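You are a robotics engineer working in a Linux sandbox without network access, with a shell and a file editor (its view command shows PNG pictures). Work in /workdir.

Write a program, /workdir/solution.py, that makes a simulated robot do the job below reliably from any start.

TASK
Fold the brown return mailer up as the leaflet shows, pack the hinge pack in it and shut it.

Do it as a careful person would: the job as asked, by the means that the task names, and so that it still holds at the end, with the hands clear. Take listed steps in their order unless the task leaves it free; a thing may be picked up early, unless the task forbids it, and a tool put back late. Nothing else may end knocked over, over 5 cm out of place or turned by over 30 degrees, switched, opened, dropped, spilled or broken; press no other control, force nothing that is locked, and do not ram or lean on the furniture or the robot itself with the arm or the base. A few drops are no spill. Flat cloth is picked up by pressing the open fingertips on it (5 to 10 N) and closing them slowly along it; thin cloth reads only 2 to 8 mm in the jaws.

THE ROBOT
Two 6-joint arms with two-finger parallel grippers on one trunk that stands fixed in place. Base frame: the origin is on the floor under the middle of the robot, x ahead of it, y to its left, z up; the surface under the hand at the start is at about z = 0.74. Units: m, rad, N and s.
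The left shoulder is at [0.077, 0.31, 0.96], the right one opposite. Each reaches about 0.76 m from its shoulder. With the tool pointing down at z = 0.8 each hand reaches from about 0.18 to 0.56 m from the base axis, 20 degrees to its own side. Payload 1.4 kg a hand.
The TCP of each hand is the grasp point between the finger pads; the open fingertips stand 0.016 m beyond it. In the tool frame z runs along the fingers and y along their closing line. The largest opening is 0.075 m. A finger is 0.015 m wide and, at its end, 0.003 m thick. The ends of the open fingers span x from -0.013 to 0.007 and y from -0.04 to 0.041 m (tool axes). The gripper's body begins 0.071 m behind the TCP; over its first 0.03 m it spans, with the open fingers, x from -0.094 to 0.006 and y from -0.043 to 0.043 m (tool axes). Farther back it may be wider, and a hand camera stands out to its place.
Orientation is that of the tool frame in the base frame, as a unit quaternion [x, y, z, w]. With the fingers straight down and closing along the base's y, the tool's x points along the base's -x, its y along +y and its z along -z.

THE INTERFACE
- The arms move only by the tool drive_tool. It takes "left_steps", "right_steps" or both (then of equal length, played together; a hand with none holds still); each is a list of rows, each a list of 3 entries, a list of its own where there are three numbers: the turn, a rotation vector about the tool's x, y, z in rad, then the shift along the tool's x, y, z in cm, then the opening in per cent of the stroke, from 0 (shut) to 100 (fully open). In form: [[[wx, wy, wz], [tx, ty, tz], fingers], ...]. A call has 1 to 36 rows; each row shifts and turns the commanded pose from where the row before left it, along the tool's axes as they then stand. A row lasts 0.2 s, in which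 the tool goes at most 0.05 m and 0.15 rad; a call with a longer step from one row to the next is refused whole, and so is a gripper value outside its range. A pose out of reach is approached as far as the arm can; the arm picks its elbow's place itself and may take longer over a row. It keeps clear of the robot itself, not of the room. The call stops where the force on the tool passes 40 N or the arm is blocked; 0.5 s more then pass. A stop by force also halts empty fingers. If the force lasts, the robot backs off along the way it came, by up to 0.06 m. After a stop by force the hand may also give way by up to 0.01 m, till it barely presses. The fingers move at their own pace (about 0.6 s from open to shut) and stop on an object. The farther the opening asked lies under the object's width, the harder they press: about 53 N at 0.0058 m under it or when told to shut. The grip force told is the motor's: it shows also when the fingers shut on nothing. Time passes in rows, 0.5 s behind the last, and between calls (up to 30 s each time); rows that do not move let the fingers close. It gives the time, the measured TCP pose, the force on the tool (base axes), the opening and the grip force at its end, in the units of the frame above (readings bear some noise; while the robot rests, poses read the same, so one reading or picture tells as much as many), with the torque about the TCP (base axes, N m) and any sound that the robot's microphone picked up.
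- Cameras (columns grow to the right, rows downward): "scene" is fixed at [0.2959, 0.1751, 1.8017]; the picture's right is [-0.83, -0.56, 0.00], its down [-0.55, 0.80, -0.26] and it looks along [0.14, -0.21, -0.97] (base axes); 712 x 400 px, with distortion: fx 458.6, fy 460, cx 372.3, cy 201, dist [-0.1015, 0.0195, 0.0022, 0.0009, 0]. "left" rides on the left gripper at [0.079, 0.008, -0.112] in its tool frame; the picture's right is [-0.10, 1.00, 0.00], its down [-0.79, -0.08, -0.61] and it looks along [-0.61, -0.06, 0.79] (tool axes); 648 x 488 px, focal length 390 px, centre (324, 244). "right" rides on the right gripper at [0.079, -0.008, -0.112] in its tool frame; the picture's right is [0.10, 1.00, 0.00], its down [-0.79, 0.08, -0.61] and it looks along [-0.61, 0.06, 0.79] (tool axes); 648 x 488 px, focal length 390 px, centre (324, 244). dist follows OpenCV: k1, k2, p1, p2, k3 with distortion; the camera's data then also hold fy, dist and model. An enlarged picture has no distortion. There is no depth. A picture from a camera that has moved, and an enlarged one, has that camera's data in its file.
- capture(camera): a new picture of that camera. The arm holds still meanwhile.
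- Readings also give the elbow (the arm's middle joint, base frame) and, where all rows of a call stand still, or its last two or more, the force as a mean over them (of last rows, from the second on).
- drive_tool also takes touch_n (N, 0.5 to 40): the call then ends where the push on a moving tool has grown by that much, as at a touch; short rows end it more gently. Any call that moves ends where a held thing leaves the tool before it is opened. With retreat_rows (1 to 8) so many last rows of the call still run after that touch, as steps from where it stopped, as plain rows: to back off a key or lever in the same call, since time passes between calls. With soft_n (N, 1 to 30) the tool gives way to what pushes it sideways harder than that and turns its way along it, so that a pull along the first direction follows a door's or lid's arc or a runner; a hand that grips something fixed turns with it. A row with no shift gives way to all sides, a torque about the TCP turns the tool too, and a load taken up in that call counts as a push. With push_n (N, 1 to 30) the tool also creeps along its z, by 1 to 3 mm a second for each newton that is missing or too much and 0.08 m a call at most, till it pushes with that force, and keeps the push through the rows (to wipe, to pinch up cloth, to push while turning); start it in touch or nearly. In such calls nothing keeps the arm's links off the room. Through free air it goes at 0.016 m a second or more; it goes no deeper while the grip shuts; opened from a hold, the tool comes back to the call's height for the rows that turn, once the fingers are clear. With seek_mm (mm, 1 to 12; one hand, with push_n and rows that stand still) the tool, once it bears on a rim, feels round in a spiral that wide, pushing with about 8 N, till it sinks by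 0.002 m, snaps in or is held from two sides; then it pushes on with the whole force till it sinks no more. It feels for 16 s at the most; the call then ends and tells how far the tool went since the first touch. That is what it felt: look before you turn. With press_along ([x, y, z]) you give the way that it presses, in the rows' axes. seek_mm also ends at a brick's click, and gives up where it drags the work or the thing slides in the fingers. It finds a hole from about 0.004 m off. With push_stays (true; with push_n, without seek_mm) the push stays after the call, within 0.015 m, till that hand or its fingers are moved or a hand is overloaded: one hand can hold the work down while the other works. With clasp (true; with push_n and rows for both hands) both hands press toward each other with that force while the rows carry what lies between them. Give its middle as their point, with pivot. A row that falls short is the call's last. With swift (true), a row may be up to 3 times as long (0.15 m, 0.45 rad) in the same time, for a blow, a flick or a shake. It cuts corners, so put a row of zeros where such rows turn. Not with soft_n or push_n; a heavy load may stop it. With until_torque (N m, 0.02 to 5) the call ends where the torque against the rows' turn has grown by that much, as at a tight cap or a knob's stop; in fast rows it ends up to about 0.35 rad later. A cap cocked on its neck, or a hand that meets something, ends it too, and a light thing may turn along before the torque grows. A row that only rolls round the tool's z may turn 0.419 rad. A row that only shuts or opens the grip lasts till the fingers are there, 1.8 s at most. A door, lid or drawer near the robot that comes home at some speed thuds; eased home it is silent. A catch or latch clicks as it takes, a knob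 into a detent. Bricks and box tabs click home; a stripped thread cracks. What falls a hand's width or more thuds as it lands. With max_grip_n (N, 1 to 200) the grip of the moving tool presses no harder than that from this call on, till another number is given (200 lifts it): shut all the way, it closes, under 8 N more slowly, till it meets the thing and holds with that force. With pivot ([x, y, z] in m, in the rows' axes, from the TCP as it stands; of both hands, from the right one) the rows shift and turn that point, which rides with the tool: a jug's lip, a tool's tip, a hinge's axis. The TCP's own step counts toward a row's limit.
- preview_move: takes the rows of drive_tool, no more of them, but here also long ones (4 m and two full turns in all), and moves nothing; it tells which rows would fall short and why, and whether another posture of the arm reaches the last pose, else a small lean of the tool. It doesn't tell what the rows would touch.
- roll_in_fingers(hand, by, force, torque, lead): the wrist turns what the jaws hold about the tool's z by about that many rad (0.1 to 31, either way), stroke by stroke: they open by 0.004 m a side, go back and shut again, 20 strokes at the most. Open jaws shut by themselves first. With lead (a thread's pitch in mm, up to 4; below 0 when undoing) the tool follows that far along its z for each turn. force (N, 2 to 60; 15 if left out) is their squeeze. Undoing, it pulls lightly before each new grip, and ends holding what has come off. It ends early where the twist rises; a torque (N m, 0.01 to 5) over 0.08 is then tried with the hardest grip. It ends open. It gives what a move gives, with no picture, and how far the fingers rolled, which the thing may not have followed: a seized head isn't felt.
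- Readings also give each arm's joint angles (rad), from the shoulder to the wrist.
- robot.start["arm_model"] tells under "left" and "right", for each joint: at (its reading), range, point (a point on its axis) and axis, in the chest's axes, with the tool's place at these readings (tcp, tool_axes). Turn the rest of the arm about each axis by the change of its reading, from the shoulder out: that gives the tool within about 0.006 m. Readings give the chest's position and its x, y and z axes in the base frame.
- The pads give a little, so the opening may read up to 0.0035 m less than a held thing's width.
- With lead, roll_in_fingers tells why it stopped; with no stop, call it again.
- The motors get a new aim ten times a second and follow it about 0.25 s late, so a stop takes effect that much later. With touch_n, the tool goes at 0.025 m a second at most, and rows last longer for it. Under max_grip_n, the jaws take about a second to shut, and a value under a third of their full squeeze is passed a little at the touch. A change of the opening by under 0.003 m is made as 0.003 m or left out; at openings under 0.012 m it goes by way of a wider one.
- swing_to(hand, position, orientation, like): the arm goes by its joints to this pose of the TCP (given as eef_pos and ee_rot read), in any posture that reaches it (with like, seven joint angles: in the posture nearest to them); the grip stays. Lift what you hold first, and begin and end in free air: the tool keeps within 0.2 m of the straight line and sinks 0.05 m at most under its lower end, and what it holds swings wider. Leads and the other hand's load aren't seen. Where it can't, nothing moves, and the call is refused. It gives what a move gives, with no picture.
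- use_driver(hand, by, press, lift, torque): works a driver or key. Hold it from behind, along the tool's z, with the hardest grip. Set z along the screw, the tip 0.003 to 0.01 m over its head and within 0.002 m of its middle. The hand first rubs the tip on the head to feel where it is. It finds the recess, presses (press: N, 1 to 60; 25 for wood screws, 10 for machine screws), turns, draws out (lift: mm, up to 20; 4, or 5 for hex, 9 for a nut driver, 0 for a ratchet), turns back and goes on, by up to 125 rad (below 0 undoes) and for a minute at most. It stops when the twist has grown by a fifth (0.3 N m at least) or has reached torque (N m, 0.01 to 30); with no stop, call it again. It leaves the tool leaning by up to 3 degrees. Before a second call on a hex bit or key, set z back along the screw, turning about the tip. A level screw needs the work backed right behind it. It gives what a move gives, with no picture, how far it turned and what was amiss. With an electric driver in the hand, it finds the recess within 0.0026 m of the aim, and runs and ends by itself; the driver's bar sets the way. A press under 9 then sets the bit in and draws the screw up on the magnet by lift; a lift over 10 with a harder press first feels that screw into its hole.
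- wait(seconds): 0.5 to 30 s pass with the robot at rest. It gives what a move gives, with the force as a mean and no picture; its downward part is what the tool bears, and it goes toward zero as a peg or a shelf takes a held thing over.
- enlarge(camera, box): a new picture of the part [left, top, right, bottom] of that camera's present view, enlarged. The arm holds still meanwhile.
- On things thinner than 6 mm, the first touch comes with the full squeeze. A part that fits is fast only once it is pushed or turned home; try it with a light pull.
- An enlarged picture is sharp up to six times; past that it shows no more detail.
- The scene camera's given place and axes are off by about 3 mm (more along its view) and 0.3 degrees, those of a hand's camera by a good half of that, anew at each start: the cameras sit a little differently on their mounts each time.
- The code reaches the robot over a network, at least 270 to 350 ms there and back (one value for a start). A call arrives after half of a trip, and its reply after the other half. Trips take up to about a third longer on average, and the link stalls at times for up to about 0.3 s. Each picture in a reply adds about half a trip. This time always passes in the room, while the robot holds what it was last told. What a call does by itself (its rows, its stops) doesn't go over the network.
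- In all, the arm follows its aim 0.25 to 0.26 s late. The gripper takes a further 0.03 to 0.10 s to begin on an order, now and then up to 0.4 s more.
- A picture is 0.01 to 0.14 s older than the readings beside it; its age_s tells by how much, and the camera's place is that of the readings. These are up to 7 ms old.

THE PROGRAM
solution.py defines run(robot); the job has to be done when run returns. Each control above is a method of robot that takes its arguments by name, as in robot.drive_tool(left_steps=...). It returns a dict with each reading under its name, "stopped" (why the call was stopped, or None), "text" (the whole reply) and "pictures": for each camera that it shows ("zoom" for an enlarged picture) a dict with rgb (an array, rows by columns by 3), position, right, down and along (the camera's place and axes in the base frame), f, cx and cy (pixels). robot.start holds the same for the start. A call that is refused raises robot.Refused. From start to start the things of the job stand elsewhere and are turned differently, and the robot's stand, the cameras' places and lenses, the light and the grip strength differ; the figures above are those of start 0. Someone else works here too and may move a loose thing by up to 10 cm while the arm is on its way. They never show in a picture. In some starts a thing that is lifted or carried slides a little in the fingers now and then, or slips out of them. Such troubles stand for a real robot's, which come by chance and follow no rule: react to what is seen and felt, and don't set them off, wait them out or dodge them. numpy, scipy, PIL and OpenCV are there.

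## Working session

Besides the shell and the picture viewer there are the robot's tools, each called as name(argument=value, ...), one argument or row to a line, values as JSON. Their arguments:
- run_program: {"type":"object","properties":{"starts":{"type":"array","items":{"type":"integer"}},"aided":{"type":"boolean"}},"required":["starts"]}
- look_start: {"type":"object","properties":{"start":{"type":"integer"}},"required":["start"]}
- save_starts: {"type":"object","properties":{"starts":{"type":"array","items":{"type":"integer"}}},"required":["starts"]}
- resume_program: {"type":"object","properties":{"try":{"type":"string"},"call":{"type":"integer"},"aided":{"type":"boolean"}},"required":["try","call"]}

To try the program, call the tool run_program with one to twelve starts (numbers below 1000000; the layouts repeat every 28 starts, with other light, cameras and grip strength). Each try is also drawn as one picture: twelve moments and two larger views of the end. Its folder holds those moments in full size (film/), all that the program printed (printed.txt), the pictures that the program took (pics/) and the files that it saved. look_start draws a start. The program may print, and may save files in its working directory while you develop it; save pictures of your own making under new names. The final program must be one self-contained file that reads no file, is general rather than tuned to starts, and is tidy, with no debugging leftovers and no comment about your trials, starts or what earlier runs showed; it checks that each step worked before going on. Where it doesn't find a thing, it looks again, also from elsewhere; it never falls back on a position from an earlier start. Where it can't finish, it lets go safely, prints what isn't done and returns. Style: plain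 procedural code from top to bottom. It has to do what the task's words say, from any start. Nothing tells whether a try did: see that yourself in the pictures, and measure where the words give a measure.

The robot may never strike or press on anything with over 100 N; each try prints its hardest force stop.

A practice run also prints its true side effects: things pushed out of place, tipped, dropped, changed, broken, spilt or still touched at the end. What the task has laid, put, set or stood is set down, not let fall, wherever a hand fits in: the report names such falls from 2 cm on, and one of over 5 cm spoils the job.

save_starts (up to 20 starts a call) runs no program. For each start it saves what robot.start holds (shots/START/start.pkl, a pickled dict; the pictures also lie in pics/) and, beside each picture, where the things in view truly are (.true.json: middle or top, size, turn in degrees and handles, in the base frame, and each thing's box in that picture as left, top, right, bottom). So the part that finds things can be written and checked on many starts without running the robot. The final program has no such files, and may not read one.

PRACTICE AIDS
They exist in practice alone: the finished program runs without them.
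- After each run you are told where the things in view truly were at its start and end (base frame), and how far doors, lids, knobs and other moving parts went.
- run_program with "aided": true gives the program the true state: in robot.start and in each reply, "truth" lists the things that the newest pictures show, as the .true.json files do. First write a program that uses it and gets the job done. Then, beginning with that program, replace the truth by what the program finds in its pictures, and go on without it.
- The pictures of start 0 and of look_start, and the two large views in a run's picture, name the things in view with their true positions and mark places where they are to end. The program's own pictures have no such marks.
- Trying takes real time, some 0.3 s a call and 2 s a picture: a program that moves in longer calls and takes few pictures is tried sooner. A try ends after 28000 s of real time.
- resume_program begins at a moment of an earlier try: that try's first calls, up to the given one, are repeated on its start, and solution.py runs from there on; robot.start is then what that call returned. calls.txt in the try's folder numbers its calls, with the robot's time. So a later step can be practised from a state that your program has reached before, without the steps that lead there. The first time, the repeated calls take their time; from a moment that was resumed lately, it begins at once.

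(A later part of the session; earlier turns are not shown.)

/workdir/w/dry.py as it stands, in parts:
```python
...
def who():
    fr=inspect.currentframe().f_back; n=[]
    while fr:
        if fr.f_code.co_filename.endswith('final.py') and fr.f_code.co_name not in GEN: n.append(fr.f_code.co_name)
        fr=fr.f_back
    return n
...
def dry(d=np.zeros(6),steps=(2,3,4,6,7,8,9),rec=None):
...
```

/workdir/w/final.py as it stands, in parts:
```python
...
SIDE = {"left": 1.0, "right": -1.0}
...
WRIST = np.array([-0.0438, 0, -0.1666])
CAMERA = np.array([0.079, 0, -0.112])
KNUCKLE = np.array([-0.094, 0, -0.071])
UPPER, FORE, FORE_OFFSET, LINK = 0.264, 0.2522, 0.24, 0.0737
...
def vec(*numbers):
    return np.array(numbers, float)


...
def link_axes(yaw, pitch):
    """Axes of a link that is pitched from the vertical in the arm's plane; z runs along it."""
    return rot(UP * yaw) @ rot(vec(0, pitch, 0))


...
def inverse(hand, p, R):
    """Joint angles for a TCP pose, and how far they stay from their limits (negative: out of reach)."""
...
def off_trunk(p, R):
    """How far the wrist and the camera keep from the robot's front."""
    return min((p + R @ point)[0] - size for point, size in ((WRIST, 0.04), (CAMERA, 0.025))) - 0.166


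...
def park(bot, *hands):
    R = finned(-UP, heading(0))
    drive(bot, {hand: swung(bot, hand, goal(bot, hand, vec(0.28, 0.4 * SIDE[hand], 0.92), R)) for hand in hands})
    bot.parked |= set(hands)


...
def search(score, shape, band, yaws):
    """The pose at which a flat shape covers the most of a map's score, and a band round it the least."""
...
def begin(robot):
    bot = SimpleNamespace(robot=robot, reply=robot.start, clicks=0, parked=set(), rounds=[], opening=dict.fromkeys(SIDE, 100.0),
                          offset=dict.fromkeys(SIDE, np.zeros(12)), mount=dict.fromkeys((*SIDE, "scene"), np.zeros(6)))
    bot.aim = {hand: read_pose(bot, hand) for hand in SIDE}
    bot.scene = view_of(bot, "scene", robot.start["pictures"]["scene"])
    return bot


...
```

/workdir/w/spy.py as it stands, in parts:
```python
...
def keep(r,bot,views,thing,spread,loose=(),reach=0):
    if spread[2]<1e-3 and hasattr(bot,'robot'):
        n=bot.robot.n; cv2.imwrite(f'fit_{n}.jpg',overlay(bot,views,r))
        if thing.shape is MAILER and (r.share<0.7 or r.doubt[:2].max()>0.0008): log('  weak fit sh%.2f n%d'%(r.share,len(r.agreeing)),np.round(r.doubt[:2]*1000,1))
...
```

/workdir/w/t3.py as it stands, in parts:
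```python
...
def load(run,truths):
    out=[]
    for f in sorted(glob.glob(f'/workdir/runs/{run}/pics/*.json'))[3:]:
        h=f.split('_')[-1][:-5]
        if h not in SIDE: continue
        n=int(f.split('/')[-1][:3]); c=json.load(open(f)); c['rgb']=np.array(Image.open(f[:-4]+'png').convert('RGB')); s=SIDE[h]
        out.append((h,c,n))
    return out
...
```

```bash
cd /workdir; cat w/src/f_lid.py w/src/g_run.py; cat w/spy.py w/sol w/G w/mk
```

```text
# ---------------------------------------------------------------- packing

def pack_is_in(bot, hand, box):
    """Whether a hand's camera, from over the box, shows white where the pack's top should be."""
    view = hand_view(bot, hand)
    project = lens(view, bot.offset, bot.mount)
    tint = lambda xs, ys, z: np.nanmedian(sampled(view.yellow, project(np.array([spot(box, x, y, z) for x in xs for y in ys]))[0]))
    return tint(range(-35, 36, 5), range(-15, 16, 5), 29) < np.percentile(view.yellow, 70) - 0.12


def stow_pack(bot):
    set_pack_aside(bot)
    box = bring_to(bot, SIDE_STAND, "lid")
    hand, P, R = take_pack(bot, bed(box))
    front = -box.axes[:, 1]
    R = turn(np.cross(UP, front), 4) @ R
    move(bot, hand, [shifted(bot, hand, 0.05 * UP)] + [goal(bot, hand, P + shift, R) for shift in (
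        0.1 * UP + 0.05 * front + 0.16 * outward(box, hand), 0.09 * UP + 0.04 * front, 0.07 * UP)], step=0.025)
    lay_pack(bot, hand, P, R, 0.07)
    move(bot, hand, [shifted(bot, hand, 0.03 * UP + 0.04 * front)], step=0.02)
    inside = pack_is_in(bot, hand, box)
    park(bot, hand)
    if not inside:
        raise Trouble("the hinge pack isn't seen in the box")


# ---------------------------------------------------------------- the wings, the flap and the lid

LID_STAND = placed(MAILER, 0.423, 0, -150)
# Angles of the lid and of the flap, lean of the fingers and their opening in mm.
TUCK_PATH = ((14, 54, 14, 48), (20, 70, 14, 48), (28, 88, 18, 46), (38, 104, 28, 40), (48, 112, 42, 36), (57, 114, 50, 33), (66, 111, 52, 33))
PRESS_PATH = ((68, 52, 30), (72, 48, 30), (74, 36, 33), (77, 24, 38), (84, 18, 41), (93, 15, 41), (94, 15, 41))


def flap_grip(box, hand, aside, flap=0.0):
    """Fingertips' place and tool axes that pinch the flap on the upright lid, and the crease's place beside them."""
    out, Q = outward(box, hand), turn(box.axes[:, 0], flap)
    hinge = spot(box, 0, 55, 159) + aside * out
    return hinge + 0.024 * Q @ UP, Q @ finned(leaning(52 * out), -out), hinge


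def take_flap(bot, box, hand, aside):
    P, R, _ = flap_grip(box, hand, aside)
    pinch(bot, hand, P, R, 0.05, -0.08 * R[:, 2])


def wing_pose(box, hand, angle):
    """The shut fingers against the wing's outer face."""
    out, ey = outward(box, hand), box.axes[:, 1]
    along, way = out * cos(angle) - ey * sin(angle), -out * sin(angle) - ey * cos(angle)
    lean = 52 * out + np.interp(angle, (0, 90, 165), (0, -15, -40)) * ey
    return spot(box, 0, 55.5, 120) + 0.082 * out + 0.036 * along - 0.006 * way, finned(leaning(lean), -out), 0


def fold_wing(bot, hand):
    box = bring_to(bot, SIDE_STAND, "lid")
    holder, out = OTHER[hand], outward(box, hand)
    take_flap(bot, box, holder, 0.03)
    P, R, _ = flap_grip(box, holder, 0.03)
    move(bot, holder, [goal(bot, holder, P, R, force=-10 * UP)], step=0.01)
    P, R, _ = wing_pose(box, hand, 0)
    come_to(bot, hand, P + 0.018 * box.axes[:, 1], R, 0, 0.07 * out)
    held = (*bot.aim[holder], None)
    trace(bot, {hand: [wing_pose(box, hand, angle) for angle in (*range(0, 150, 10), 150, 150)]}, steady=holder)
    wait(bot, 6)
    drive(bot, {holder: [held], hand: [goal(bot, hand, *wing_pose(box, hand, angle)) for angle in (135, 115, 95, 70)]}, step=0.015)
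    move(bot, hand, [shifted(bot, hand, 0.06 * out + 0.02 * UP)])
    check_card(bot, holder)
    box.angles[hand + " wing"] = 95
    park(bot, hand)
    let_go(bot, holder)


def crease_flap(bot):
    """Twists the flap over while the box rocks back on its rear edge, which adds to what the wrist can turn."""
    box = bring_to(bot, LID_STAND, "lid")
    (ex, ey, _), edge = box.axes.T, spot(box, 0, 55.5)

    def twisted(flap, tilt, load):
        P, R, hinge = flap_grip(box, "right", 0.008, flap)
        Q, moment = turn(-ex, tilt), crease_moment(0.156, flap)
        force = -6 * UP + ey * (moment + 0.1 - 6 * 0.159 * sin(tilt)) / (0.159 * cos(tilt))
        return goal(bot, "right", edge + Q @ (hinge - edge), Q @ R, None, force * load, ex * moment * load, TIP + R.T @ (hinge - P))

    take_flap(bot, box, "right", 0.008)
    move(bot, "right", [twisted(*angles, 1) for angles in ((15, 0), (35, 3), (55, 8), (78, 16), (96, 25), (110, 33), (118, 40))],
         step=0.012, swing=0.1)
    wait(bot, 4)
    move(bot, "right", [twisted(*angles, 0.3) for angles in ((100, 30), (82, 18), (68, 6), (62, 0))], step=0.012, swing=0.1)
    check_card(bot, "right")
    box.angles.update(lid=10, flap=55)
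    let_go(bot, "right")


def lid_way(box, angle):
    """The direction along the lid when it has come forward by an angle."""
    return UP * cos(angle) - box.axes[:, 1] * sin(angle)


def lid_axes(box, lean):
    return finned(-lid_way(box, lean) - 0.3 * box.axes[:, 0], -box.axes[:, 0])


def tuck_pose(box, lid, flap, lean, opening):
    """The front fingertip on the flap's face, the rear finger over its crease."""
    tip = spot(box, 0, 54.5, 54.5) + 0.1044 * lid_way(box, lid) + 0.036 * lid_way(box, lid + flap) - 0.003 * lid_way(box, lid + flap + 90)
    return tip + lid_way(box, lean - 90) * (opening / 2000 + 0.0015), lid_axes(box, lean), opening / 1000


def press_pose(box, lid, lean, opening):
    """The rear fingertip on the lid, near its front edge."""
    tip = spot(box, 0, 57.5, 54.5) + 0.088 * lid_way(box, lid) - 0.002 * lid_way(box, lid + 90)
    return tip - lid_way(box, lean - 90) * opening / 2000, lid_axes(box, lean), opening / 1000


def shut_lid(bot):
    """With the right hand as a stop behind the box, the left tucks the flap in behind the front wall and presses the lid home."""
    box = bring_to(bot, LID_STAND, "lid", "flap")
    ex, ey, _ = box.axes.T
    stop, Q = spot(box, 0, 58, 44), finned(leaning(48 * ey + 22 * ex), -ex)
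    P, R, opening = tuck_pose(box, *TUCK_PATH[0])
    come_to(bot, "right", stop + 0.004 * ey, Q, 0, 0.06 * ey + 0.04 * UP)
    come_to(bot, "left", P + 0.014 * UP, R, opening, 0.035 * UP - 0.01 * ey)
    path = ([(P + height * UP, R, opening) for height in (0.009, 0.004)] + [tuck_pose(box, *state) for state in between(TUCK_PATH, 4)]
            + [press_pose(box, *state) for state in between(PRESS_PATH, 2)])
    trace(bot, {"left": path, "right": [(stop, Q, 0)] * len(path)})
    move(bot, "left", [slack(bot, "left"), slack(bot, "left", 0.03 * UP)], step=0.008)
    drive(bot, {"left": [shifted(bot, "left", 0.06 * UP)],
                "right": [slack(bot, "right"), slack(bot, "right", 0.03 * ey), slack(bot, "right", 0.05 * ey + 0.05 * UP)]})
    park(bot, *SIDE)
    box.angles.update(lid=90, flap=90)
    if look(bot, "lid").angles["lid"] < 80:
        raise Trouble("the lid doesn't stay shut")


# ---------------------------------------------------------------- the job

def find_things(bot):
    park(bot, *SIDE)
    bot.box = discover(bot, spot_blank, "blank")
    calibrate(bot, 6, 0.08)
    find_pack(bot)
    survey(bot)


def make_ready(bot):
    set_pack_aside(bot, needed=False)
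    bot.box = discover(bot, spot_blank, "blank")
    slide_blank(bot)
    calibrate(bot, 7, 0.05)
    set_pack_aside(bot)


def clear_hands(bot):
    """Sets down what is held, lets go and parks the hands."""
    for hand in sorted(SIDE.keys() - bot.parked):
        if gap(bot, hand) > 0.045 and bot.reply[hand + "_grip_force"] > 15:
            with suppress(Trouble):
                move(bot, hand, [slack(bot, hand, UP * (TABLE + 0.01 - where(bot, hand)[0][2]))], step=0.01, touch_n=8)
        with suppress(Trouble):
            let_go(bot, hand)


STEPS = (("find the mailer and the hinge pack", find_things),
         ("lay the blank ready", make_ready),
         ("raise the front and the back wall", raise_walls),
         ("fold the left ears and side wall", partial(close_end, hand="left")),
         ("fold the right ears and side wall", partial(close_end, hand="right")),
         ("pack the hinge pack", stow_pack),
         ("fold the right wing", partial(fold_wing, hand="right")),
         ("fold the left wing", partial(fold_wing, hand="left")),
         ("fold the flap", crease_flap),
         ("shut the lid", shut_lid))


def begin(robot):
    bot = SimpleNamespace(robot=robot, reply=robot.start, clicks=0, parked=set(), rounds=[], opening=dict.fromkeys(SIDE, 100.0),
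                          offset=dict.fromkeys(SIDE, np.zeros(12)), mount=dict.fromkeys((*SIDE, "scene"), np.zeros(6)))
    bot.aim = {hand: read_pose(bot, hand) for hand in SIDE}
    bot.scene = view_of(bot, "scene", robot.start["pictures"]["scene"])
    return bot


def attempt(bot, name, step):
    for _ in range(4):
        try:
            step(bot)
            return True
        except (Trouble, bot.robot.Refused) as trouble:
            print(f"Trying to {name}: {trouble}.")
            clear_hands(bot)
    return False


def run(robot):
    bot = begin(robot)
    for done, (name, step) in enumerate(STEPS):
        if not attempt(bot, name, step):
            print("Not done:", "; ".join(name for name, _ in STEPS[done:]))
            return
    print("The mailer is folded, packed and shut.")
import sys,pickle,inspect,time,traceback,importlib
sys.path.insert(0,'/workdir/w')
import numpy as np, final as F
from final import *
LOG=open('log.txt','w')
def log(*a): print(*a,file=LOG,flush=True)
def I(v): return '('+' '.join('%.0f'%x for x in v)+')'
SHORT={'front wall':'F','back wall':'B','lid':'Lid','tuck flap':'Flap'}
GENERIC={'drive','move','f','<lambda>','wait','scene_view','hand_view','<listcomp>','attempt','go','run','wrapped_','<module>'}
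def exerted(bot,h,point=TIP):
    q=joints(bot,h); return np.linalg.solve(jacobian(h,q,point).T,STIFFNESS*(inverse(h,*bot.aim[h])[0]-q))
class Spy:
    def __init__(s,robot): s.r=robot; s.start=robot.start; s.Refused=robot.Refused; s.n=0; s.T={}; s.now={}; s.take(robot.start); s.bot=None; s.last=''
    def take(s,r):
        t=r.get('truth')
        if t:
            if isinstance(t,dict): t=t.get('things',t)
            s.now={x['name'].replace('brown return mailer','').strip():x for x in t}; s.T.update(s.now)
    def state(s):
        ab=lambda n:SHORT.get(n) or ''.join(w[0] for w in n.split()).upper()
        o=' '.join(f"{ab(n)}={x['now']:.0f}" for n,x in sorted(s.now.items()) if 'now' in x and abs(x['now'])>2.9)
        if '' in s.now: m=s.now['']; o+=' |%.0f %.0f %.0f y%.0f t%.0f'%(*(np.array(m['centre'])*1000),m['yaw'],m['tilt'])
        if 'hinge pack' in s.now: m=s.now['hinge pack']; o+=' P%.0f,%.0f,%.0f,y%.0f,t%.0f'%(*(np.array(m['centre'])*1000),m['yaw'],m['tilt'])
        return o
    def __getattr__(s,name):
        def f(**kw):
            r=getattr(s.r,name)(**kw); s.n+=1; s.take(r); bot=s.bot
            fr=inspect.currentframe(); names=[]
            while fr:
                if fr.f_code.co_filename.endswith('final.py') and fr.f_code.co_name not in GENERIC: names.append(fr.f_code.co_name)
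                fr=fr.f_back
            o=f"[{s.n}] {'<'.join(names[:2])}"
            if name in('drive_tool','wait'):
                old=bot.reply; bot.reply=r; box=getattr(bot,'box',None)
                for h in SIDE:
                    if h not in bot.parked and box: o+=f" {h[0]}{I(box.axes.T@(where(bot,h)[0]-box.origin)*1000)} f{I(box.axes.T@exerted(bot,h)[:3])} c{np.linalg.norm(r[h+'_contact_force']):.0f} g{gap(bot,h)*1000:.0f}"
                bot.reply=old
                extra=[l[-150:] for l in r['text'].split('\n') if not l.startswith(('clock','left_','right_','chest','right joints','left joints','truth','stops so far'))]
                log(o,s.state(),*(['!!']+extra if extra and name=='drive_tool' else []))
            else: log(o,name,kw.get('camera'))
            return r
        return f
def wrap(name,after):
    g=getattr(F,name)
    def wrapped_(*a,**k):
        r=g(*a,**k); after(r,*a,**k); return r
    setattr(F,name,wrapped_)
def err(bot,t):
    m=bot.robot.T.get('' if t.shape is MAILER else 'hinge pack'); per=360 if t.shape is MAILER else 180
    o='at %.0f %.0f y%.0f'%(*t.origin[:2]*1000,yaw_of(t))
    g=getattr(bot,'gauge',(0,0,0)); c=complex(*m['centre'][:2]) if m else 0; d=planar(t.origin)-(g[0]+(c-g[1])*np.exp(1j*np.radians(g[2])))
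    if m: o+=' err %.1f %.1f y%.1f'%(d.real*1000,d.imag*1000,(yaw_of(t)-m['yaw']-g[2]+per/2)%per-per/2)
    return o
LAST={}
wrap('fit',lambda r,*a,**k:LAST.update(r=r))
wrap('locate',lambda r,bot,t,*loose:log('  SEEN',err(bot,r),'sh%.2f n%d'%(LAST['r'].share,len(LAST['r'].agreeing)),*['%s=%.0f'%(n,r.angles[n]) for n in loose],'//',bot.robot.state().split('|')[0] if loose else ''))
wrap('find_pack',lambda r,bot:log('  PACK',err(bot,r),'sh%.2f'%LAST['r'].share))
wrap('survey',lambda r,bot:log('  RIM',np.round(bot.rim,2)))
def gauge(r,bot,*n):
    m=bot.robot.T.get(''); bot.gauge=(0,0,0); log('  GAUGE',err(bot,bot.box))
    if m: bot.gauge=(planar(bot.box.origin),complex(*m['centre'][:2]),wrapped(yaw_of(bot.box)-m['yaw']))
wrap('calibrate',gauge)
wrap('calibrate',lambda r,bot,*n:log('  CAL',len(bot.rounds[-1][1]),err(bot,bot.box),*[I(bot.offset[h]*np.repeat([573,573,1000,573],3)) for h in SIDE],*[I(np.r_[m[:3]*1000,np.degrees(m[3:])*10]) for m in bot.mount.values()]))
def go(robot,run=None,first=0,last=99,tries=1,pre=None):
    S=Spy(robot); saved={}
    if run:
        saved=pickle.load(open(f'/workdir/runs/{run}/state.pkl','rb')); S.n,d=saved[first]; bot=pickle.loads(d); bot.robot=S; bot.reply=robot.start if 'left_eef_pos' in robot.start else bot.reply
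        for t in (bot.box,*[b for b,_ in bot.rounds]): t.shape=MAILER
        bot.pack.shape=PACK; saved={k:v for k,v in saved.items() if k<=first}
    else: bot=F.begin(S)
    S.bot=bot
    if pre: pre(bot)
    for i,(name,step) in enumerate(F.STEPS):
        if i<first: continue
        d=dict(vars(bot)); d.pop('robot'); d['reply']={k:v for k,v in bot.reply.items() if k!='pictures'}
        if i>1: d['rounds']=[]
        saved[i]=(S.n,pickle.dumps(SimpleNamespace(**d))); pickle.dump(saved,open('state.pkl','wb'))
        log(f'== STEP {i} {name} after call {S.n}')
        if i>last: return
        for k in range(tries):
            try: step(bot); break
            except (Trouble,robot.Refused) as e:
                log('== TROUBLE',name,':',e,'@',' '.join(f.name for f in traceback.extract_tb(e.__traceback__)[1:])); print('TROUBLE',i,e)
                if k<tries-1: F.clear_hands(bot)
        else: return
    log('== DONE'); print('DONE')
def overlay(bot,views,r):
    ims=[]
    for v,e in zip(views,r.edges):
        im=np.ascontiguousarray(v.rgb[...,::-1]); pr=lens(v,bot.offset,bot.mount); m=silhouette(v,pr,r.thing)[0]
        cv2.drawContours(im,cv2.findContours(m,cv2.RETR_LIST,cv2.CHAIN_APPROX_NONE)[0],-1,(0,255,0))
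        for p in e.pixels: cv2.circle(im,tuple(int(x) for x in p),1,(0,0,255),-1)
        ims.append(cv2.resize(im,None,fx=480/im.shape[0],fy=480/im.shape[0],interpolation=cv2.INTER_AREA))
    return np.hstack(ims)
wrap('view_of',lambda r,bot,cam,pic:setattr(r,'rgb',pic['rgb']))
def keep(r,bot,views,thing,spread,loose=(),reach=0):
    if spread[2]<1e-3 and hasattr(bot,'robot'):
        n=bot.robot.n; cv2.imwrite(f'fit_{n}.jpg',overlay(bot,views,r))
        if thing.shape is MAILER and (r.share<0.7 or r.doubt[:2].max()>0.0008): log('  weak fit sh%.2f n%d'%(r.share,len(r.agreeing)),np.round(r.doubt[:2]*1000,1))
wrap('fit',keep)
#!/bin/bash
/workdir/w/mk; cat > /workdir/solution.py <<X
import sys; sys.path.insert(0,'/workdir/w')
from spy import *
def run(robot): go(robot,$1)
X
#!/bin/bash
# G run-glob pattern [width]
for d in /workdir/runs/$1; do echo "# $(basename $d)"; grep -E "$2" $d/log.txt | sed -E "${4:-s/ (L|R)(BE|FE|IW|OW|WT)=(8[5-9]|9[0-5])//g; s/ (B|F)=(8[89]|9[01])//g}; s/ P[0-9]+,[-0-9]+,753,y[-0-9]+,t0//; s/<[a-z_]+ / /" | cut -c1-${3:-170}; done
#!/bin/bash
cat /workdir/w/src/[a-z]_*.py > /workdir/w/final.py
```

```bash
cd /workdir; cat w/t7.py; cat solution.py; python3 - <<'E'
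import sys,pickle; sys.path.insert(0,'w')
from final import *
d=pickle.load(open('w/trunk.pkl','rb')); print(len(d))
for h,p,R in sorted(d,key=lambda t:off_trunk(t[1],t[2]))[::max(1,len(d)//50)]:
    q=inverse(h,p,R)[0]
    print(h[0],'%.0f'%(off_trunk(p,R)*1000),'W',np.round((p+R@WRIST)*1000),'C',np.round((p+R@CAMERA)*1000),'K',np.round((p+R@KNUCKLE)*1000),'T',np.round(p*1000))
E
```

```text
from final import *; import pickle,re,glob,collections
D=pickle.load(open(sorted(glob.glob('/workdir/runs/*/prev.pkl'))[-1],'rb')); S=[]; C=collections.Counter()
for h,p,R,t in D:
    m=re.search(r'\(row (\d+): ([^;]+);',t); C[m and m[2]]+=1
    if m and 'body' in m[2] and int(m[1])>2: S.append((h,p-vec(0.004*(int(m[1])-1.5),0,0),R))
print(C,len(S)); pickle.dump(S,open('trunk.pkl','wb'))
o=np.array([off_trunk(p,R) for h,p,R in S])*1000; y=np.array([abs(p[1]) for h,p,R in S]); print(np.round(np.percentile(o,[0,5,25,50,75,95,100])))
print([(round(a,1),np.round(np.percentile(o[(y>a)&(y<a+.1)],[10,50,90])).tolist()) for a in np.arange(0,.4,.1)])
from scipy.optimize import least_squares
P=np.array([p for h,p,R in S]); X=np.array([R[0]*vec(1,SIDE[h],1) for h,p,R in S])
f=lambda x:(P[:,:1]+X@x.reshape(-1,4)[:,:3].T-x.reshape(-1,4)[:,3]).min(1)-0.166
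for init in ([[*WRIST,.04],[*CAMERA,.025]],[[*WRIST,.04],[*CAMERA,.025],[*KNUCKLE,.01]],[[*WRIST,.04],[*CAMERA,.025],[*KNUCKLE,.01],[0.05,0,-.17,.02]]):
    r=least_squares(f,np.ravel(init),loss='cauchy',f_scale=0.003); print(np.round(r.x.reshape(-1,4),3).tolist(),np.round(np.percentile(r.fun,[2,10,50,90,98,100])*1000,1))
import sys; sys.path.insert(0,'/workdir/w')
from final import *; import pickle,re
def run(robot):
    bot=begin(robot); park(bot,*SIDE); rng=np.random.default_rng(1); out=[]
    while len(out)<260:
        h=list(SIDE)[len(out)%2]; R=finned(leaning(rng.uniform(0,62)*heading(rng.uniform(70,290))),heading(rng.uniform(-120,120)))
        P=vec(0.44,rng.uniform(-0.08,0.42)*SIDE[h],rng.uniform(0.75,0.93)); p=P-R@TIP
        x0=0.44-off_trunk(p,R); P[0]=x0+0.07; p=P-R@TIP
        if min(inverse(h,p-vec(d,0,0),R)[1] for d in (0,.04,.08))<0.08: continue
        p0,R0=bot.aim[h]; rows=[[Rotation.from_matrix(R0.T@R).as_rotvec().tolist(),(R0.T@(p+vec(0.0,0,0)-p0)*100).tolist(),50]]+[[[0,0,0],(R.T@vec(-0.4,0,0)).tolist(),50]]*35
        try: t=robot.preview_move(**{h+'_steps':rows})['text']
        except robot.Refused as e: t='REF'+str(e)
        out.append((h,p,R,t))
    pickle.dump(out,open('prev.pkl','wb'))
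153
r -68 W [ 237. -175.  911.] C [ 123. -246.  901.] K [ 278. -215.  820.] T [ 190. -287.  788.]
l -68 W [ 227.   13. 1008.] C [123. -52. 954.] K [272.  37. 913.] T [192. -14. 842.]
r -68 W [ 229. -257.  958.] C [ 123. -273.  878.] K [ 298. -240.  876.] T [ 223. -251.  786.]
r -68 W [ 176.  -98. 1016.] C [123. -10. 930.] K [ 239. -144.  941.] T [208. -79. 848.]
l -64 W [206. 270. 953.] C [127. 355. 885.] K [272. 254. 869.] T [220. 323. 790.]
l -64 W [ 169.  239. 1052.] C [ 127.  366. 1062.] K [211. 254. 953.] T [184. 368. 938.]
l -64 W [237. 225. 944.] C [127. 244. 869.] K [301. 209. 858.] T [221. 222. 772.]
r -60 W [ 253. -314. 1027.] C [ 131. -330.  973.] K [ 301. -298.  932.] T [ 207. -308.  861.]
r -60 W [ 217. -372. 1031.] C [ 131. -411.  935.] K [ 235. -276.  986.] T [ 165. -286.  892.]
r -60 W [ 215. -402. 1029.] C [ 131. -298. 1042.] K [ 261. -363.  940.] T [ 199. -264.  928.]
l -56 W [150.  19. 900.] C [235. 119. 873.] K [209. -55. 847.] T [297.  15. 810.]
l -52 W [154. 418. 952.] C [153. 498. 844.] K [230. 353. 913.] T [249. 406. 809.]
r -52 W [ 154. -382.  950.] C [ 154. -481.  859.] K [ 228. -324.  897.] T [ 245. -394.  805.]
r -48 W [ 158. -285. 1063.] C [ 222. -393. 1016.] K [ 169. -229.  971.] T [ 228. -309.  907.]
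r -48 W [ 251. -195. 1007.] C [ 143. -272.  984.] K [ 301. -226.  916.] T [ 220. -300.  874.]
l -48 W [255. 275. 998.] C [143. 297. 927.] K [320. 288. 913.] T [239. 311. 830.]
l -48 W [ 211.  316. 1061.] C [143. 400. 981.] K [237. 249. 980.] T [184. 306. 891.]
l -44 W [236.  24. 970.] C [147.  12. 870.] K [321.   3. 907.] T [265. -13. 804.]
l -44 W [ 202.  273. 1047.] C [147. 385. 996.] K [226. 233. 949.] T [185. 320. 882.]
l -40 W [ 166.  312. 1093.] C [159. 243. 978.] K [ 170.  408. 1043.] T [164. 372. 931.]
l -40 W [166. 406. 987.] C [189. 297. 912.] K [216. 472. 918.] T [248. 394. 836.]
r -40 W [195.  25. 993.] C [151. -67. 906.] K [251.  79. 918.] T [227.  12. 824.]
r -36 W [ 227. -358.  964.] C [ 155. -436.  882.] K [ 271. -302.  883.] T [ 220. -355.  792.]
r -36 W [ 243. -373. 1012.] C [ 155. -300.  941.] K [ 294. -410.  924.] T [ 230. -356.  841.]
l -32 W [174. 344. 982.] C [234. 226. 958.] K [209. 388. 890.] T [269. 297. 847.]
l -28 W [ 199. -135.  889.] C [ 163. -101.  764.] K [298. -94. 879.] T [292. -55. 768.]
l -28 W [207. 178. 901.] C [163. 305. 912.] K [260. 197. 809.] T [236. 312. 796.]
l -28 W [229. 293. 937.] C [163. 196. 871.] K [269. 337. 847.] T [223. 263. 767.]
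l -24 W [ 182.  296. 1099.] C [ 171.  167. 1065.] K [187. 330. 997.] T [179. 226. 942.]
l -24 W [ 239.  255. 1018.] C [ 167.  368. 1005.] K [255. 244. 912.] T [197. 340. 874.]
l -20 W [240. 180. 921.] C [171.  67. 898.] K [271. 191. 818.] T [219.  95. 772.]
r -20 W [ 248. -358.  943.] C [ 171. -444.  873.] K [ 272. -298.  856.] T [ 210. -357.  774.]
l -16 W [ 191.  259. 1040.] C [175. 146. 969.] K [213. 319. 953.] T [204. 236. 870.]
r -16 W [ 202. -433.  932.] C [ 175. -315.  874.] K [ 252. -473.  845.] T [ 241. -380.  773.]
r -12 W [ 194. -471.  966.] C [ 179. -350.  910.] K [ 242. -514.  879.] T [ 241. -419.  809.]
r -8 W [ 254. -102.  925.] C [ 183. -186.  848.] K [336. -95. 855.] T [ 294. -166.  770.]
l -8 W [208. 139. 934.] C [ 183.  252. 1003.] K [231. 192. 843.] T [216. 303. 880.]
l -8 W [313. 295. 855.] C [183. 263. 843.] K [347. 212. 795.] T [242. 163. 770.]
r -4 W [202. -12. 928.] C [ 251. -137.  936.] K [217.  -6. 821.] T [ 263. -112.  802.]
r -4 W [ 202. -366. 1029.] C [ 220. -249.  964.] K [ 194. -423.  937.] T [ 207. -336.  859.]
l -4 W [242.  28. 975.] C [187.  -4. 857.] K [339.  49. 933.] T [315.  26. 820.]
l -4 W [242. 479. 957.] C [187. 358. 934.] K [258. 499. 852.] T [215. 399. 806.]
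l -0 W [206. 334. 979.] C [258. 226. 917.] K [214. 397. 892.] T [261. 320. 817.]
r 0 W [ 278. -122.  953.] C [ 191. -111.  851.] K [ 351. -176.  895.] T [ 294. -180.  792.]
r 0 W [255. -85. 943.] C [191.  -1. 859.] K [ 336. -102.  874.] T [301. -34. 785.]
l 0 W [215. 362. 943.] C [191. 387. 813.] K [246. 260. 925.] T [233. 256. 807.]
r 4 W [210. -22. 989.] C [ 207. -146.  938.] K [218.  25. 892.] T [218. -71. 824.]
l 8 W [214. 383. 960.] C [261. 258. 975.] K [175. 363. 861.] T [207. 250. 850.]
r 8 W [214.  -9. 893.] C [ 212. -143.  902.] K [231.  -9. 786.] T [ 233. -125.  768.]
r 16 W [242.  31. 962.] C [207. -98. 983.] K [236.  22. 855.] T [205. -91. 846.]
r 24 W [ 231. -249.  948.] C [ 215. -119.  916.] K [ 235. -282.  846.] T [ 221. -178.  792.]
```

```bash
cd /workdir; tail -n 12 runs/065*/log.txt | cut -c1-420; tail -n 5 runs/065*/calls.txt | cut -c1-300; python3 - <<'E'
import pickle,glob,collections
D=pickle.load(open('/workdir/runs/066_start24/prev.pkl','rb'))
for k in (0,1,2,5): print(D[k][3][:700]); print('--')
E
```

```text
[269] trace<fold_ear l(-93 -12 11) f(-0 1 -10) c11 g8 r(91 12 18) f(0 -2 2) c2 g0 F=89 LBE=90 LFE=90 LIW=100 LOW=90 LWT=80 RBE=92 |405 -7 741 y-91 t0 P574,250,753,y-89,t0
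[270] trace<fold_ear l(-94 -12 11) f(-1 0 -10) c10 g8 r(82 14 19) f(-0 0 2) c2 g0 B=88 F=89 LBE=90 LFE=90 LIW=100 LOW=90 LWT=80 RBE=103 |405 -7 741 y-91 t0 P574,250,753,y-89,t0
[271] trace<fold_ear l(-93 -12 11) f(-1 0 -10) c11 g8 r(73 17 19) f(-1 4 1) c3 g0 B=88 F=89 LBE=90 LFE=90 LIW=100 LOW=90 LWT=80 RBE=115 |405 -7 741 y-91 t0 P574,250,753,y-89,t0
[272] trace<fold_ear l(-94 -12 11) f(-1 0 -10) c11 g8 r(65 23 19) f(-3 4 1) c2 g0 B=88 F=89 LBE=90 LFE=90 LIW=100 LOW=90 LWT=80 RBE=131 |405 -7 741 y-91 t0 P574,250,753,y-89,t0
[273] trace<fold_ear l(-94 -12 11) f(-1 0 -10) c10 g8 r(57 31 21) f(-1 4 -1) c6 g0 B=88 F=89 LBE=90 LFE=90 LIW=100 LOW=90 LWT=80 RBE=150 |405 -7 741 y-91 t0 P574,250,753,y-89,t0
[274] trace<fold_ear l(-94 -12 11) f(-1 0 -10) c11 g8 r(57 33 20) f(-1 2 -1) c6 g0 B=88 F=89 LBE=90 LFE=90 LIW=100 LOW=90 LWT=80 RBE=151 |405 -7 741 y-91 t0 P574,250,753,y-89,t0
[275] trace<fold_ear l(-94 -12 11) f(-1 0 -10) c12 g8 r(57 34 22) f(-1 3 -1) c2 g0 B=88 F=89 LBE=90 LFE=90 LIW=100 LOW=90 LWT=80 RBE=154 |405 -7 741 y-91 t0 P574,250,753,y-89,t0
[276] fold_ear<close_end l(-94 -12 11) f(-1 0 -10) c11 g8 r(57 34 22) f(-1 3 -1) c1 g0 B=88 F=89 LBE=90 LFE=90 LIW=100 LOW=90 LWT=80 RBE=153 |405 -7 741 y-91 t0 P574,250,753,y-89,t0
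[277] fold_ear<close_end l(-94 -12 11) f(-1 0 -10) c10 g8 r(113 20 19) f(-1 4 -0) c3 g0 F=89 LBE=90 LFE=90 LIW=100 LOW=90 LWT=80 RBE=91 |405 -7 741 y-91 t0 P574,250,753,y-89,t0
[278] fold_ear<close_end l(-94 -12 11) f(-1 0 -10) c10 g8 r(144 22 76) f(-1 -3 2) c2 g0 F=89 LBE=90 LFE=90 LIW=100 LOW=90 LWT=80 RBE=91 |405 -7 741 y-91 t0 P574,250,753,y-89,t0
[279] come_to<fold_ear l(-94 -12 11) f(-1 0 -10) c12 g8 r(176 -72 71) f(-131 102 -199) c2 g0 B=88 F=89 LBE=90 LFE=90 LIW=100 LOW=90 LWT=80 |405 -7 741 y-91 t0 P574,250,753,y-89,t0 !! right hand out of reach, approached as far as the arm can: row 7 (row 7: the arm would meet the robot's body; short by 0.011 m and 0.0 rad)
== TROUBLE fold the right ears and side wall : a move was cut short @ close_end fold_ear come_to move drive
275 578.4 s drive_tool
276 585.2 s wait
277 587.4 s drive_tool
278 588.6 s drive_tool
279 590.9 s drive_tool
left hand would fall short: row 12, 13, 14, 15, 16, 17, 18, 19, 20, 21, 22, 23, 24, 25, 26, 27, 28, 29, 30, 31, 32, 33, 34, 35, 36 (row 12: the arm would meet the robot's body; short by 0.005 m and 0.0 rad; no clear posture reaches the last pose from here)
--
right hand would fall short: row 24, 25, 26, 27, 28, 29, 30, 31, 32, 33, 34, 35, 36 (row 24: the arm would meet the robot's body; short by 0.006 m and 0.0 rad; no clear posture reaches the last pose from here; it does with the tool turned by [-0.244, 0.087, 0.0] rad about the base axes)
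--
every row is in reach
--
right hand would fall short: row 31, 32, 33, 34, 35, 36 (row 31: the arm would meet the robot's body; short by 0.004 m and 0.0 rad; no clear posture reaches the last pose from here; it does with the tool turned by [-0.244, 0.07, -0.052] rad about the base axes)
--
```

```bash
cd /workdir/w; cat > t8.py <<'E'
from final import *; import pickle
S=pickle.load(open('trunk.pkl','rb'))
def pts(h,p,R):
    q=inverse(h,p,R)[0]; last=link_axes(-SIDE[h]*q[0],q[1]+q[2]+q[3]); W=p+R@WRIST
    return np.array([W,W-LINK*last[:,2],p+R@CAMERA,p+R@KNUCKLE])*vec(1,SIDE[h],1)
A=np.array([pts(*s) for s in S])
o=np.array([off_trunk(p,R) for h,p,R in S])
for i in np.argsort(-o)[:30]: print('%.0f'%(o[i]*1000),*[np.round(a*1000).astype(int) for a in A[i,:3]])
print(np.round(np.percentile(A[:,1,0],[0,10,25,50,75,90,100])*1000))
E
python3 t8.py
```

```text
28 [234 262 938] [ 250  259 1010] [224 395 956]
28 [234 137 945] [ 231  139 1019] [272 248 881]
24 [231 249 948] [ 230  249 1022] [215 119 916]
20 [247 256 946] [ 263  252 1018] [211 170 849]
16 [224 374 978] [ 229  376 1052] [207 245 946]
16 [242 -31 962] [ 261  -65 1025] [207  98 983]
16 [222 -46 978] [ 214  -28 1049] [272  48 896]
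12 [258 369 870] [295 382 933] [203 255 916]
8 [214   9 893] [227 -15 961] [212 143 902]
8 [214  33 970] [ 214   33 1044] [208 159 925]
8 [214 350 990] [ 215  350 1064] [258 232 943]
8 [214 383 960] [ 245  399 1024] [261 258 975]
4 [253 147 929] [280 125 993] [195 267 952]
4 [210 428 977] [ 203  423 1051] [249 317 913]
4 [210  22 989] [ 210   22 1063] [207 146 938]
4 [210 259 985] [ 194  263 1057] [202 125 996]
4 [210 188 980] [ 203  194 1053] [233 306 920]
0 [215 362 943] [ 228  367 1015] [191 387 813]
0 [233 399 883] [199 380 946] [191 290 817]
0 [ 206  330 1021] [ 206  330 1094] [200 448 956]
0 [239 338 936] [ 205  331 1001] [191 253 844]
0 [255  85 943] [ 234  108 1009] [191   1 859]
0 [206   0 966] [ 203    6 1040] [240 122 920]
0 [278 122 953] [ 279  121 1027] [191 111 851]
-0 [206 -27 979] [ 199  -12 1051] [270  78 925]
-0 [ 206  334 1008] [ 220  338 1080] [203 388 885]
-0 [217  75 873] [182 126 914] [191 -55 849]
-0 [206 334 979] [ 186  329 1050] [258 226 917]
-4 [233 224 969] [ 225  228 1042] [187 105 928]
-4 [242 479 957] [ 253  490 1029] [187 358 934]
[105. 154. 182. 208. 233. 253. 341.]
```

```bash
cd /workdir/w; cat dry.py; cat off.py
```

```text
import final as F, inspect, collections, copy
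from final import *
REC=None
GEN={'<lambda>','<listcomp>','<dictcomp>','<genexpr>','goal','goal2','come_to','settle','trace','pinch','drive','move'}
def who():
    fr=inspect.currentframe().f_back; n=[]
    while fr:
        if fr.f_code.co_filename.endswith('final.py') and fr.f_code.co_name not in GEN: n.append(fr.f_code.co_name)
        fr=fr.f_back
    return n
def drive2(bot,paths,step=0,swing=0,**o):
    bot.parked-=set(paths); n=who()
    for h,path in paths.items():
        for p,R,op in path:
            near=min((p+R@pt)[0]-sz for pt,sz in ((WRIST,.04),(CAMERA,.025)))
            key=(n[0],h[0],'plate'); REC[key]=min(REC.get(key,(9,))[0],near-0.168),''
        bot.aim[h]=path[-1][:2]; bot.reply[h+'_eef_pos']=path[-1][0]; bot.reply[h+'_ee_rot']=Rotation.from_matrix(path[-1][1]).as_quat()
    if 'seat_tabs' in n: bot.clicks=2
def goal2(bot,hand,P,R,opening=None,force=None,moment=None,point=TIP):
    q,room=inverse(hand,P-R@point,R); n=who(); key=(n[0] if n[0] not in('scoop','beneath','bend_front') else n[1],hand[0],'J')
    j=np.r_[q-LOW,HIGH-q].argmin()
    if room<REC.get(key,(9,))[0]: REC[key]=room,'%sJ%d'%('-+'[j//6],j%6+1)
    return (P-R@point,R,opening)
def gap2(bot,h):
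    n=who(); return 0.003 if 'check_card' in n else 0.052 if 'check_pack' in n else 0.01 if 'hold_by_side' in n else 0.06
def carry2(bot,hand,stand,lift=0.008):
    a=bot.aim[hand]; box=bot.box
    for t in np.linspace(0,1,4):
        st=partway(box,stand,t); Q=st.axes@box.axes.T; goal2(bot,hand,st.origin+Q@(a[0]-box.origin),Q@a[1],point=0*UP)
    CARRY(bot,hand,stand,lift)
CARRY=F.carry
def look2(bot,*l):
    if bot.box.angles.get('lid',0)==90 or 'back' not in l or 1: return bot.box
def bring2(bot,stand,*l):
    box=bot.box
    if apart(box,stand)>0.03:
        room=lambda hand,part:min(margin(hand,*front_grip(partway(box,stand,t),hand,box.angles['front'])) for t in np.linspace(0,part,4))
        h=max(SIDE,key=lambda h:room(h,1)); REC[('bring%.0f'%yaw_of(stand),h[0],'J')]=room(h,1),''
    bot.box=partway(box,nudged(stand,bot.d),1); return bot.box
F.drive=drive2;F.goal=goal2;F.gap=gap2;F.look=look2;F.wait=lambda *a:0;F.bring_to=bring2;F.settle=lambda *a:0
F.slide_blank=lambda bot:0
def dry(d=np.zeros(6),steps=(2,3,4,6,7,8,9),rec=None):
    global REC; REC={} if rec is None else rec
    bot=SimpleNamespace(reply={},clicks=0,parked=set(),aim={},offset=dict.fromkeys(SIDE,np.zeros(12)),d=d)
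    for h in SIDE: bot.aim[h]=(vec(.28,.4*SIDE[h],.94),finned(-UP,heading(0)))
    F.park(bot,*SIDE); bot.box=nudged(F.FIRST_STAND,d)
    F.carry=lambda bot,h,stand,lift=0:carry2(bot,h,nudged(stand,d*0.5))
    if steps[0]>2: bot.box=nudged(F.SIDE_STAND,d); bot.box.angles=dict(front=62,back=72)
    for i in steps: F.STEPS[i][1](bot)
    return REC
def spread(steps,dx=0.01,dy=0.01,da=3):
    rec={}
    for a,b,c in product((-1,1),repeat=3): dry(vec(a*dx,b*dy,0,0,0,np.radians(c*da)),steps,rec)
    return rec
def show(r,lim=0.1): return ' '.join(f'{k[0]}.{k[1]}{"#" if k[2]=="plate" else ""}={v[0]:.3f}{v[1]}' for k,v in r.items() if v[0]<(lim if k[2]=='J' else 0.012))
if __name__=='__main__':
    print('nominal',show(dry())); print('spread',show(spread((2,3,4,6,7,8,9)),0.03))
import os; os.chdir('/tmp')
from spy import *; import json,glob
from PIL import Image
def state(run,step):
    bot=pickle.loads(pickle.load(open(f'/workdir/runs/{run}/state.pkl','rb'))[step][1]); bot.box.shape=MAILER; bot.pack.shape=PACK; return bot
def pic(bot,run,name):
    f=f'/workdir/runs/{run}/pics/{name}'; c=json.load(open(f+'.json')); c['rgb']=np.array(Image.open(f+'.png').convert('RGB')); h=name.split('_')[1]
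    if h in SIDE:
        s=SIDE[h]; ref=json.load(open(f'/workdir/start0/pics/000_{h}.json')); A=lambda c:np.stack([c['right'],c['down'],c['along']],1)
        q0={'left':[-0.001,1.0,0.008,0.002],'right':[0,1,.002,.001]}[h]; p0={'left':[0.2722,0.4488,0.9879],'right':[0.2916,-0.1626,0.9923]}[h]; R0=Rotation.from_quat(q0).as_matrix()
        R=A(c)@(R0.T@A(ref)).T; p=np.array(c['position'])-R@R0.T@(np.array(ref['position'])-p0)
        bot.reply={h+'_eef_pos':p,h+'_ee_rot':Rotation.from_matrix(R).as_quat()}
    return F.view_of(bot,h if h in SIDE else 'scene',c)
```

```bash
cd /workdir/w; cat > t9.py <<'E'
import dry, pickle
from dry import *
A=[]
d2=dry_drive=F.drive
def rec(bot,paths,**o):
    n=who()
    for h,path in paths.items():
        for p,R,op in path:
            if off_trunk(p,R)<0.045: A.append((n[0]+'.'+n[-1][:3],h,p,R))
    d2(bot,paths,**o)
F.drive=rec
dry()
import collections
by=collections.defaultdict(list)
for a in A: by[a[0],a[1]].append(a)
out=[]
for k,v in by.items():
    v.sort(key=lambda a:off_trunk(a[2],a[3])); keep=[]
    for a in v:
        if all(np.linalg.norm(a[2]-b[2])>0.02 or np.abs(a[3]-b[3]).max()>0.15 for b in keep): keep.append(a)
    out+=keep[:8]; print(k,len(v),len(keep),'%.0f'%(1000*off_trunk(v[0][2],v[0][3])))
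pickle.dump(out,open('poses.pkl','wb')); print(len(out))
E
python3 t9.py; cat > /workdir/w/probe.py <<'E'
import sys; sys.path.insert(0,'/workdir/w')
from final import *; import pickle,re
def run(robot):
    bot=begin(robot); park(bot,*SIDE); log=open('log.txt','w')
    for name,h,p,R in pickle.load(open('/workdir/w/poses.pkl','rb')):
        p0,R0=bot.aim[h]; rows=[[Rotation.from_matrix(R0.T@R).as_rotvec().tolist(),(R0.T@(p+vec(0.04,0,0)-p0)*100).tolist(),50]]+[[[0,0,0],(R.T@vec(-0.4,0,0)).tolist(),50]]*25
        t=robot.preview_move(**{h+'_steps':rows})['text']; m=re.search(r'\(row (\d+): ([^;]+);',t)
        print(name,h[0],'model %.0f'%(off_trunk(p,R)*1000),'true',(int(m[1])-1.5)*4-40 if m else 99,m and m[2][-12:],np.round(p*1000),np.round(np.degrees(inverse(h,p,R)[0])),file=log,flush=True)
E
cp /workdir/w/probe.py /workdir/solution.py
```

```text
('park.par', 'left') 1 1 10
('park.par', 'right') 1 1 10
('raise_edge.rai', 'left') 12 4 43
('slip_under.rai', 'left') 2 2 43
('catch_front.rai', 'left') 10 1 43
('park.rai', 'right') 4 2 10
('carry.rai', 'left') 6 5 17
('crease_back.rai', 'right') 1 1 40
('crease_back.rai', 'left') 3 2 32
('overbend_back.rai', 'right') 1 1 39
('let_go.rai', 'left') 4 1 43
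('withdraw.rai', 'left') 2 2 19
('park.rai', 'left') 4 4 10
('take_front.clo', 'right') 3 3 39
('fold_ear.clo', 'left') 6 4 6
('park.clo', 'left') 2 1 10
('park.clo', 'right') 2 1 10
('hold_by_side.clo', 'left') 1 1 43
('fold_ear.clo', 'right') 6 4 6
('park.fol', 'right') 3 2 10
('park.fol', 'left') 3 2 10
('take_flap.cre', 'right') 1 1 43
('withdraw.cre', 'right') 1 1 4
('park.cre', 'right') 1 1 10
('park.shu', 'left') 2 2 10
('park.shu', 'right') 1 1 10
51
```

run_program(
  starts=[24],
  aided=true,
)

```text
start 24: the program ran to its end; ended at 19 s after 52 calls; force stops 0; side effects: none; picture: runs/067_start24/film.png
truly, at the start (base frame, m): brown return mailer middle [0.449, -0.07, 0.741], turned 175.0 degrees; hinge pack middle [0.574, 0.25, 0.753], turned -89.0 degrees; brown return mailer inside top [0.448, -0.074, 0.743], turned 175.0 degrees; brown return mailer right back ear middle [0.328, -0.138, 0.741], turned to 0.0 degrees (shut 90.0, open 0.0); brown return mailer right lid wing middle [0.333, -0.221, 0.741], turned to 0.0 degrees (shut 90.0, open 0.0); brown return mailer right wall top middle [0.3, -0.056, 0.741], turned to 0.0 degrees (shut 90.0, open 0.0); brown return mailer right outer wall middle [0.329, -0.059, 0.741], turned to -0.0 degrees (shut 90.0, open 0.0); brown return mailer right inner wall middle [0.27, -0.053, 0.741], turned to 0.0 degrees (shut 90.0, open 0.0); brown return mailer back wall middle [0.441, -0.151, 0.741], turned to -0.0 degrees (shut 90.0, open 0.0); brown return mailer lid middle [0.434, -0.229, 0.741], turned to -0.0 degrees (shut 90.0, open 0.0); brown return mailer right front ear middle [0.343, 0.019, 0.741], turned to -0.0 degrees (shut 90.0, open 0.0); brown return mailer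 tuck flap middle [0.427, -0.304, 0.741], turned to -0.0 degrees (shut 90.0, open 0.0); brown return mailer front wall middle [0.456, 0.01, 0.741], turned to 0.0 degrees (shut 90.0, open 0.0); brown return mailer left lid wing middle [0.534, -0.24, 0.741], turned to 0.0 degrees (shut 90.0, open 0.0); brown return mailer left back ear middle [0.554, -0.16, 0.741], turned to 0.0 degrees (shut 90.0, open 0.0); brown return mailer left outer wall middle [0.568, -0.082, 0.741], turned to -0.0 degrees (shut 90.0, open 0.0)
truly, at the end (base frame, m): brown return mailer middle [0.449, -0.07, 0.741], turned 175.0 degrees; hinge pack middle [0.574, 0.25, 0.753], turned -89.0 degrees; brown return mailer inside top [0.448, -0.074, 0.743], turned 175.0 degrees; brown return mailer tuck flap middle [0.427, -0.304, 0.741], turned to -0.0 degrees (shut 90.0, open 0.0); brown return mailer right lid wing middle [0.333, -0.221, 0.741], turned to 0.0 degrees (shut 90.0, open 0.0); brown return mailer lid middle [0.434, -0.229, 0.741], turned to -0.0 degrees (shut 90.0, open 0.0); brown return mailer right back ear middle [0.328, -0.138, 0.741], turned to 0.0 degrees (shut 90.0, open 0.0); brown return mailer back wall middle [0.441, -0.151, 0.741], turned to -0.0 degrees (shut 90.0, open 0.0); brown return mailer left lid wing middle [0.534, -0.24, 0.741], turned to 0.0 degrees (shut 90.0, open 0.0); brown return mailer right wall top middle [0.3, -0.056, 0.741], turned to 0.0 degrees (shut 90.0, open 0.0); brown return mailer right outer wall middle [0.329, -0.059, 0.741], turned to -0.0 degrees (shut 90.0, open 0.0); brown return mailer right inner wall middle [0.27, -0.053, 0.741], turned to 0.0 degrees (shut 90.0, open 0.0); brown return mailer left back ear middle [0.554, -0.16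, 0.741], turned to 0.0 degrees (shut 90.0, open 0.0); seat cover middle [0.612, -0.619, 0.798], its own corners [[0.482, -0.736, 0.799], [0.73, -0.741, 0.799], [0.737, -0.509, 0.799], [0.489, -0.504, 0.799]], 100% lying open; stool seat board middle [0.61, -0.62, 0.789], turned 0.0 degrees; brown return mailer right front ear middle [0.343, 0.019, 0.741], turned to -0.0 degrees (shut 90.0, open 0.0)
truly, parts that move: brown return mailer right back ear turns from 90 (shut) to 0 (open) degrees: 0 at the start, 0 to 0 on the way, 0 at the end; brown return mailer right lid wing turns from 90 (shut) to 0 (open) degrees: 0 at the start, 0 to 0 on the way, 0 at the end; brown return mailer right wall top turns from 90 (shut) to 0 (open) degrees: 0 at the start, 0 to 0 on the way, 0 at the end; brown return mailer right outer wall turns from 90 (shut) to 0 (open) degrees: -0 at the start, -0 to -0 on the way, -0 at the end; brown return mailer right inner wall turns from 90 (shut) to 0 (open) degrees: 0 at the start, 0 to 0 on the way, 0 at the end; brown return mailer back wall turns from 90 (shut) to 0 (open) degrees: -0 at the start, -0 to -0 on the way, -0 at the end; brown return mailer lid turns from 90 (shut) to 0 (open) degrees: -0 at the start, -0 to -0 on the way, -0 at the end; brown return mailer right front ear turns from 90 (shut) to 0 (open) degrees: -0 at the start, -0 to -0 on the way, -0 at the end
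```

```bash
cd /workdir; cut -c1-130 runs/067_start24/log.txt | grep -v "true 99"
```

```text
raise_edge.rai l model 43 true 50.0 robot's body [313. -90. 779.] [ 39.  49. 119. -38.  47.  60.]
raise_edge.rai l model 43 true 50.0 robot's body [313. -11. 781.] [ 29.  44. 130. -36.  39.  50.]
slip_under.rai l model 43 true 50.0 robot's body [313. -57. 773.] [ 35.  48. 124. -40.  44.  56.]
slip_under.rai l model 43 true 50.0 robot's body [313. -89. 773.] [ 39.  50. 119. -39.  47.  60.]
catch_front.rai l model 43 true 50.0 robot's body [ 313. -106.  775.] [ 41.  51. 117. -39.  48.  62.]
carry.rai l model 43 true 50.0 robot's body [313. -97. 766.] [ 40.  52. 117. -40.  48.  61.]
carry.rai l model 43 true 30.0 he shoulder) [312. -34. 792.] [ 52.  26. 126.   5. 102. 115.]
crease_back.rai l model 32 true -42.0 he shoulder) [303. -58. 888.] [54. 52. 50. 81. 94. 39.]
let_go.rai l model 43 true 30.0 he shoulder) [312. -34. 784.] [ 52.  27. 126.   3. 102. 115.]
withdraw.rai l model 19 true 14.0 he shoulder) [288. -23. 838.] [ 54.  15. 129.  14. 102. 117.]
withdraw.rai l model 43 true 30.0 he shoulder) [312. -34. 784.] [ 52.  27. 126.   3. 102. 115.]
fold_ear.clo l model 6 true 14.0 robot's body [329. 183. 831.] [ 15.  -6. 160. -18.  82.  27.]
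fold_ear.clo l model 6 true 10.0 robot's body [329. 173. 771.] [ 18.  17. 163. -44.  84.  29.]
fold_ear.clo l model 6 true 10.0 robot's body [329. 133. 771.] [ 28.  19. 160. -43.  91.  36.]
fold_ear.clo l model 31 true 34.0 robot's body [353. 134. 771.] [ 23.  21. 154. -40.  85.  34.]
fold_ear.clo r model 6 true 14.0 robot's body [ 329. -183.  831.] [ 15.  -6. 160. -18.  82.  27.]
fold_ear.clo r model 6 true 10.0 robot's body [ 329. -173.  771.] [ 18.  17. 163. -44.  84.  29.]
fold_ear.clo r model 6 true 10.0 robot's body [ 329. -133.  771.] [ 28.  19. 160. -43.  91.  36.]
fold_ear.clo r model 31 true 34.0 robot's body [ 353. -134.  771.] [ 23.  21. 154. -40.  85.  34.]
```

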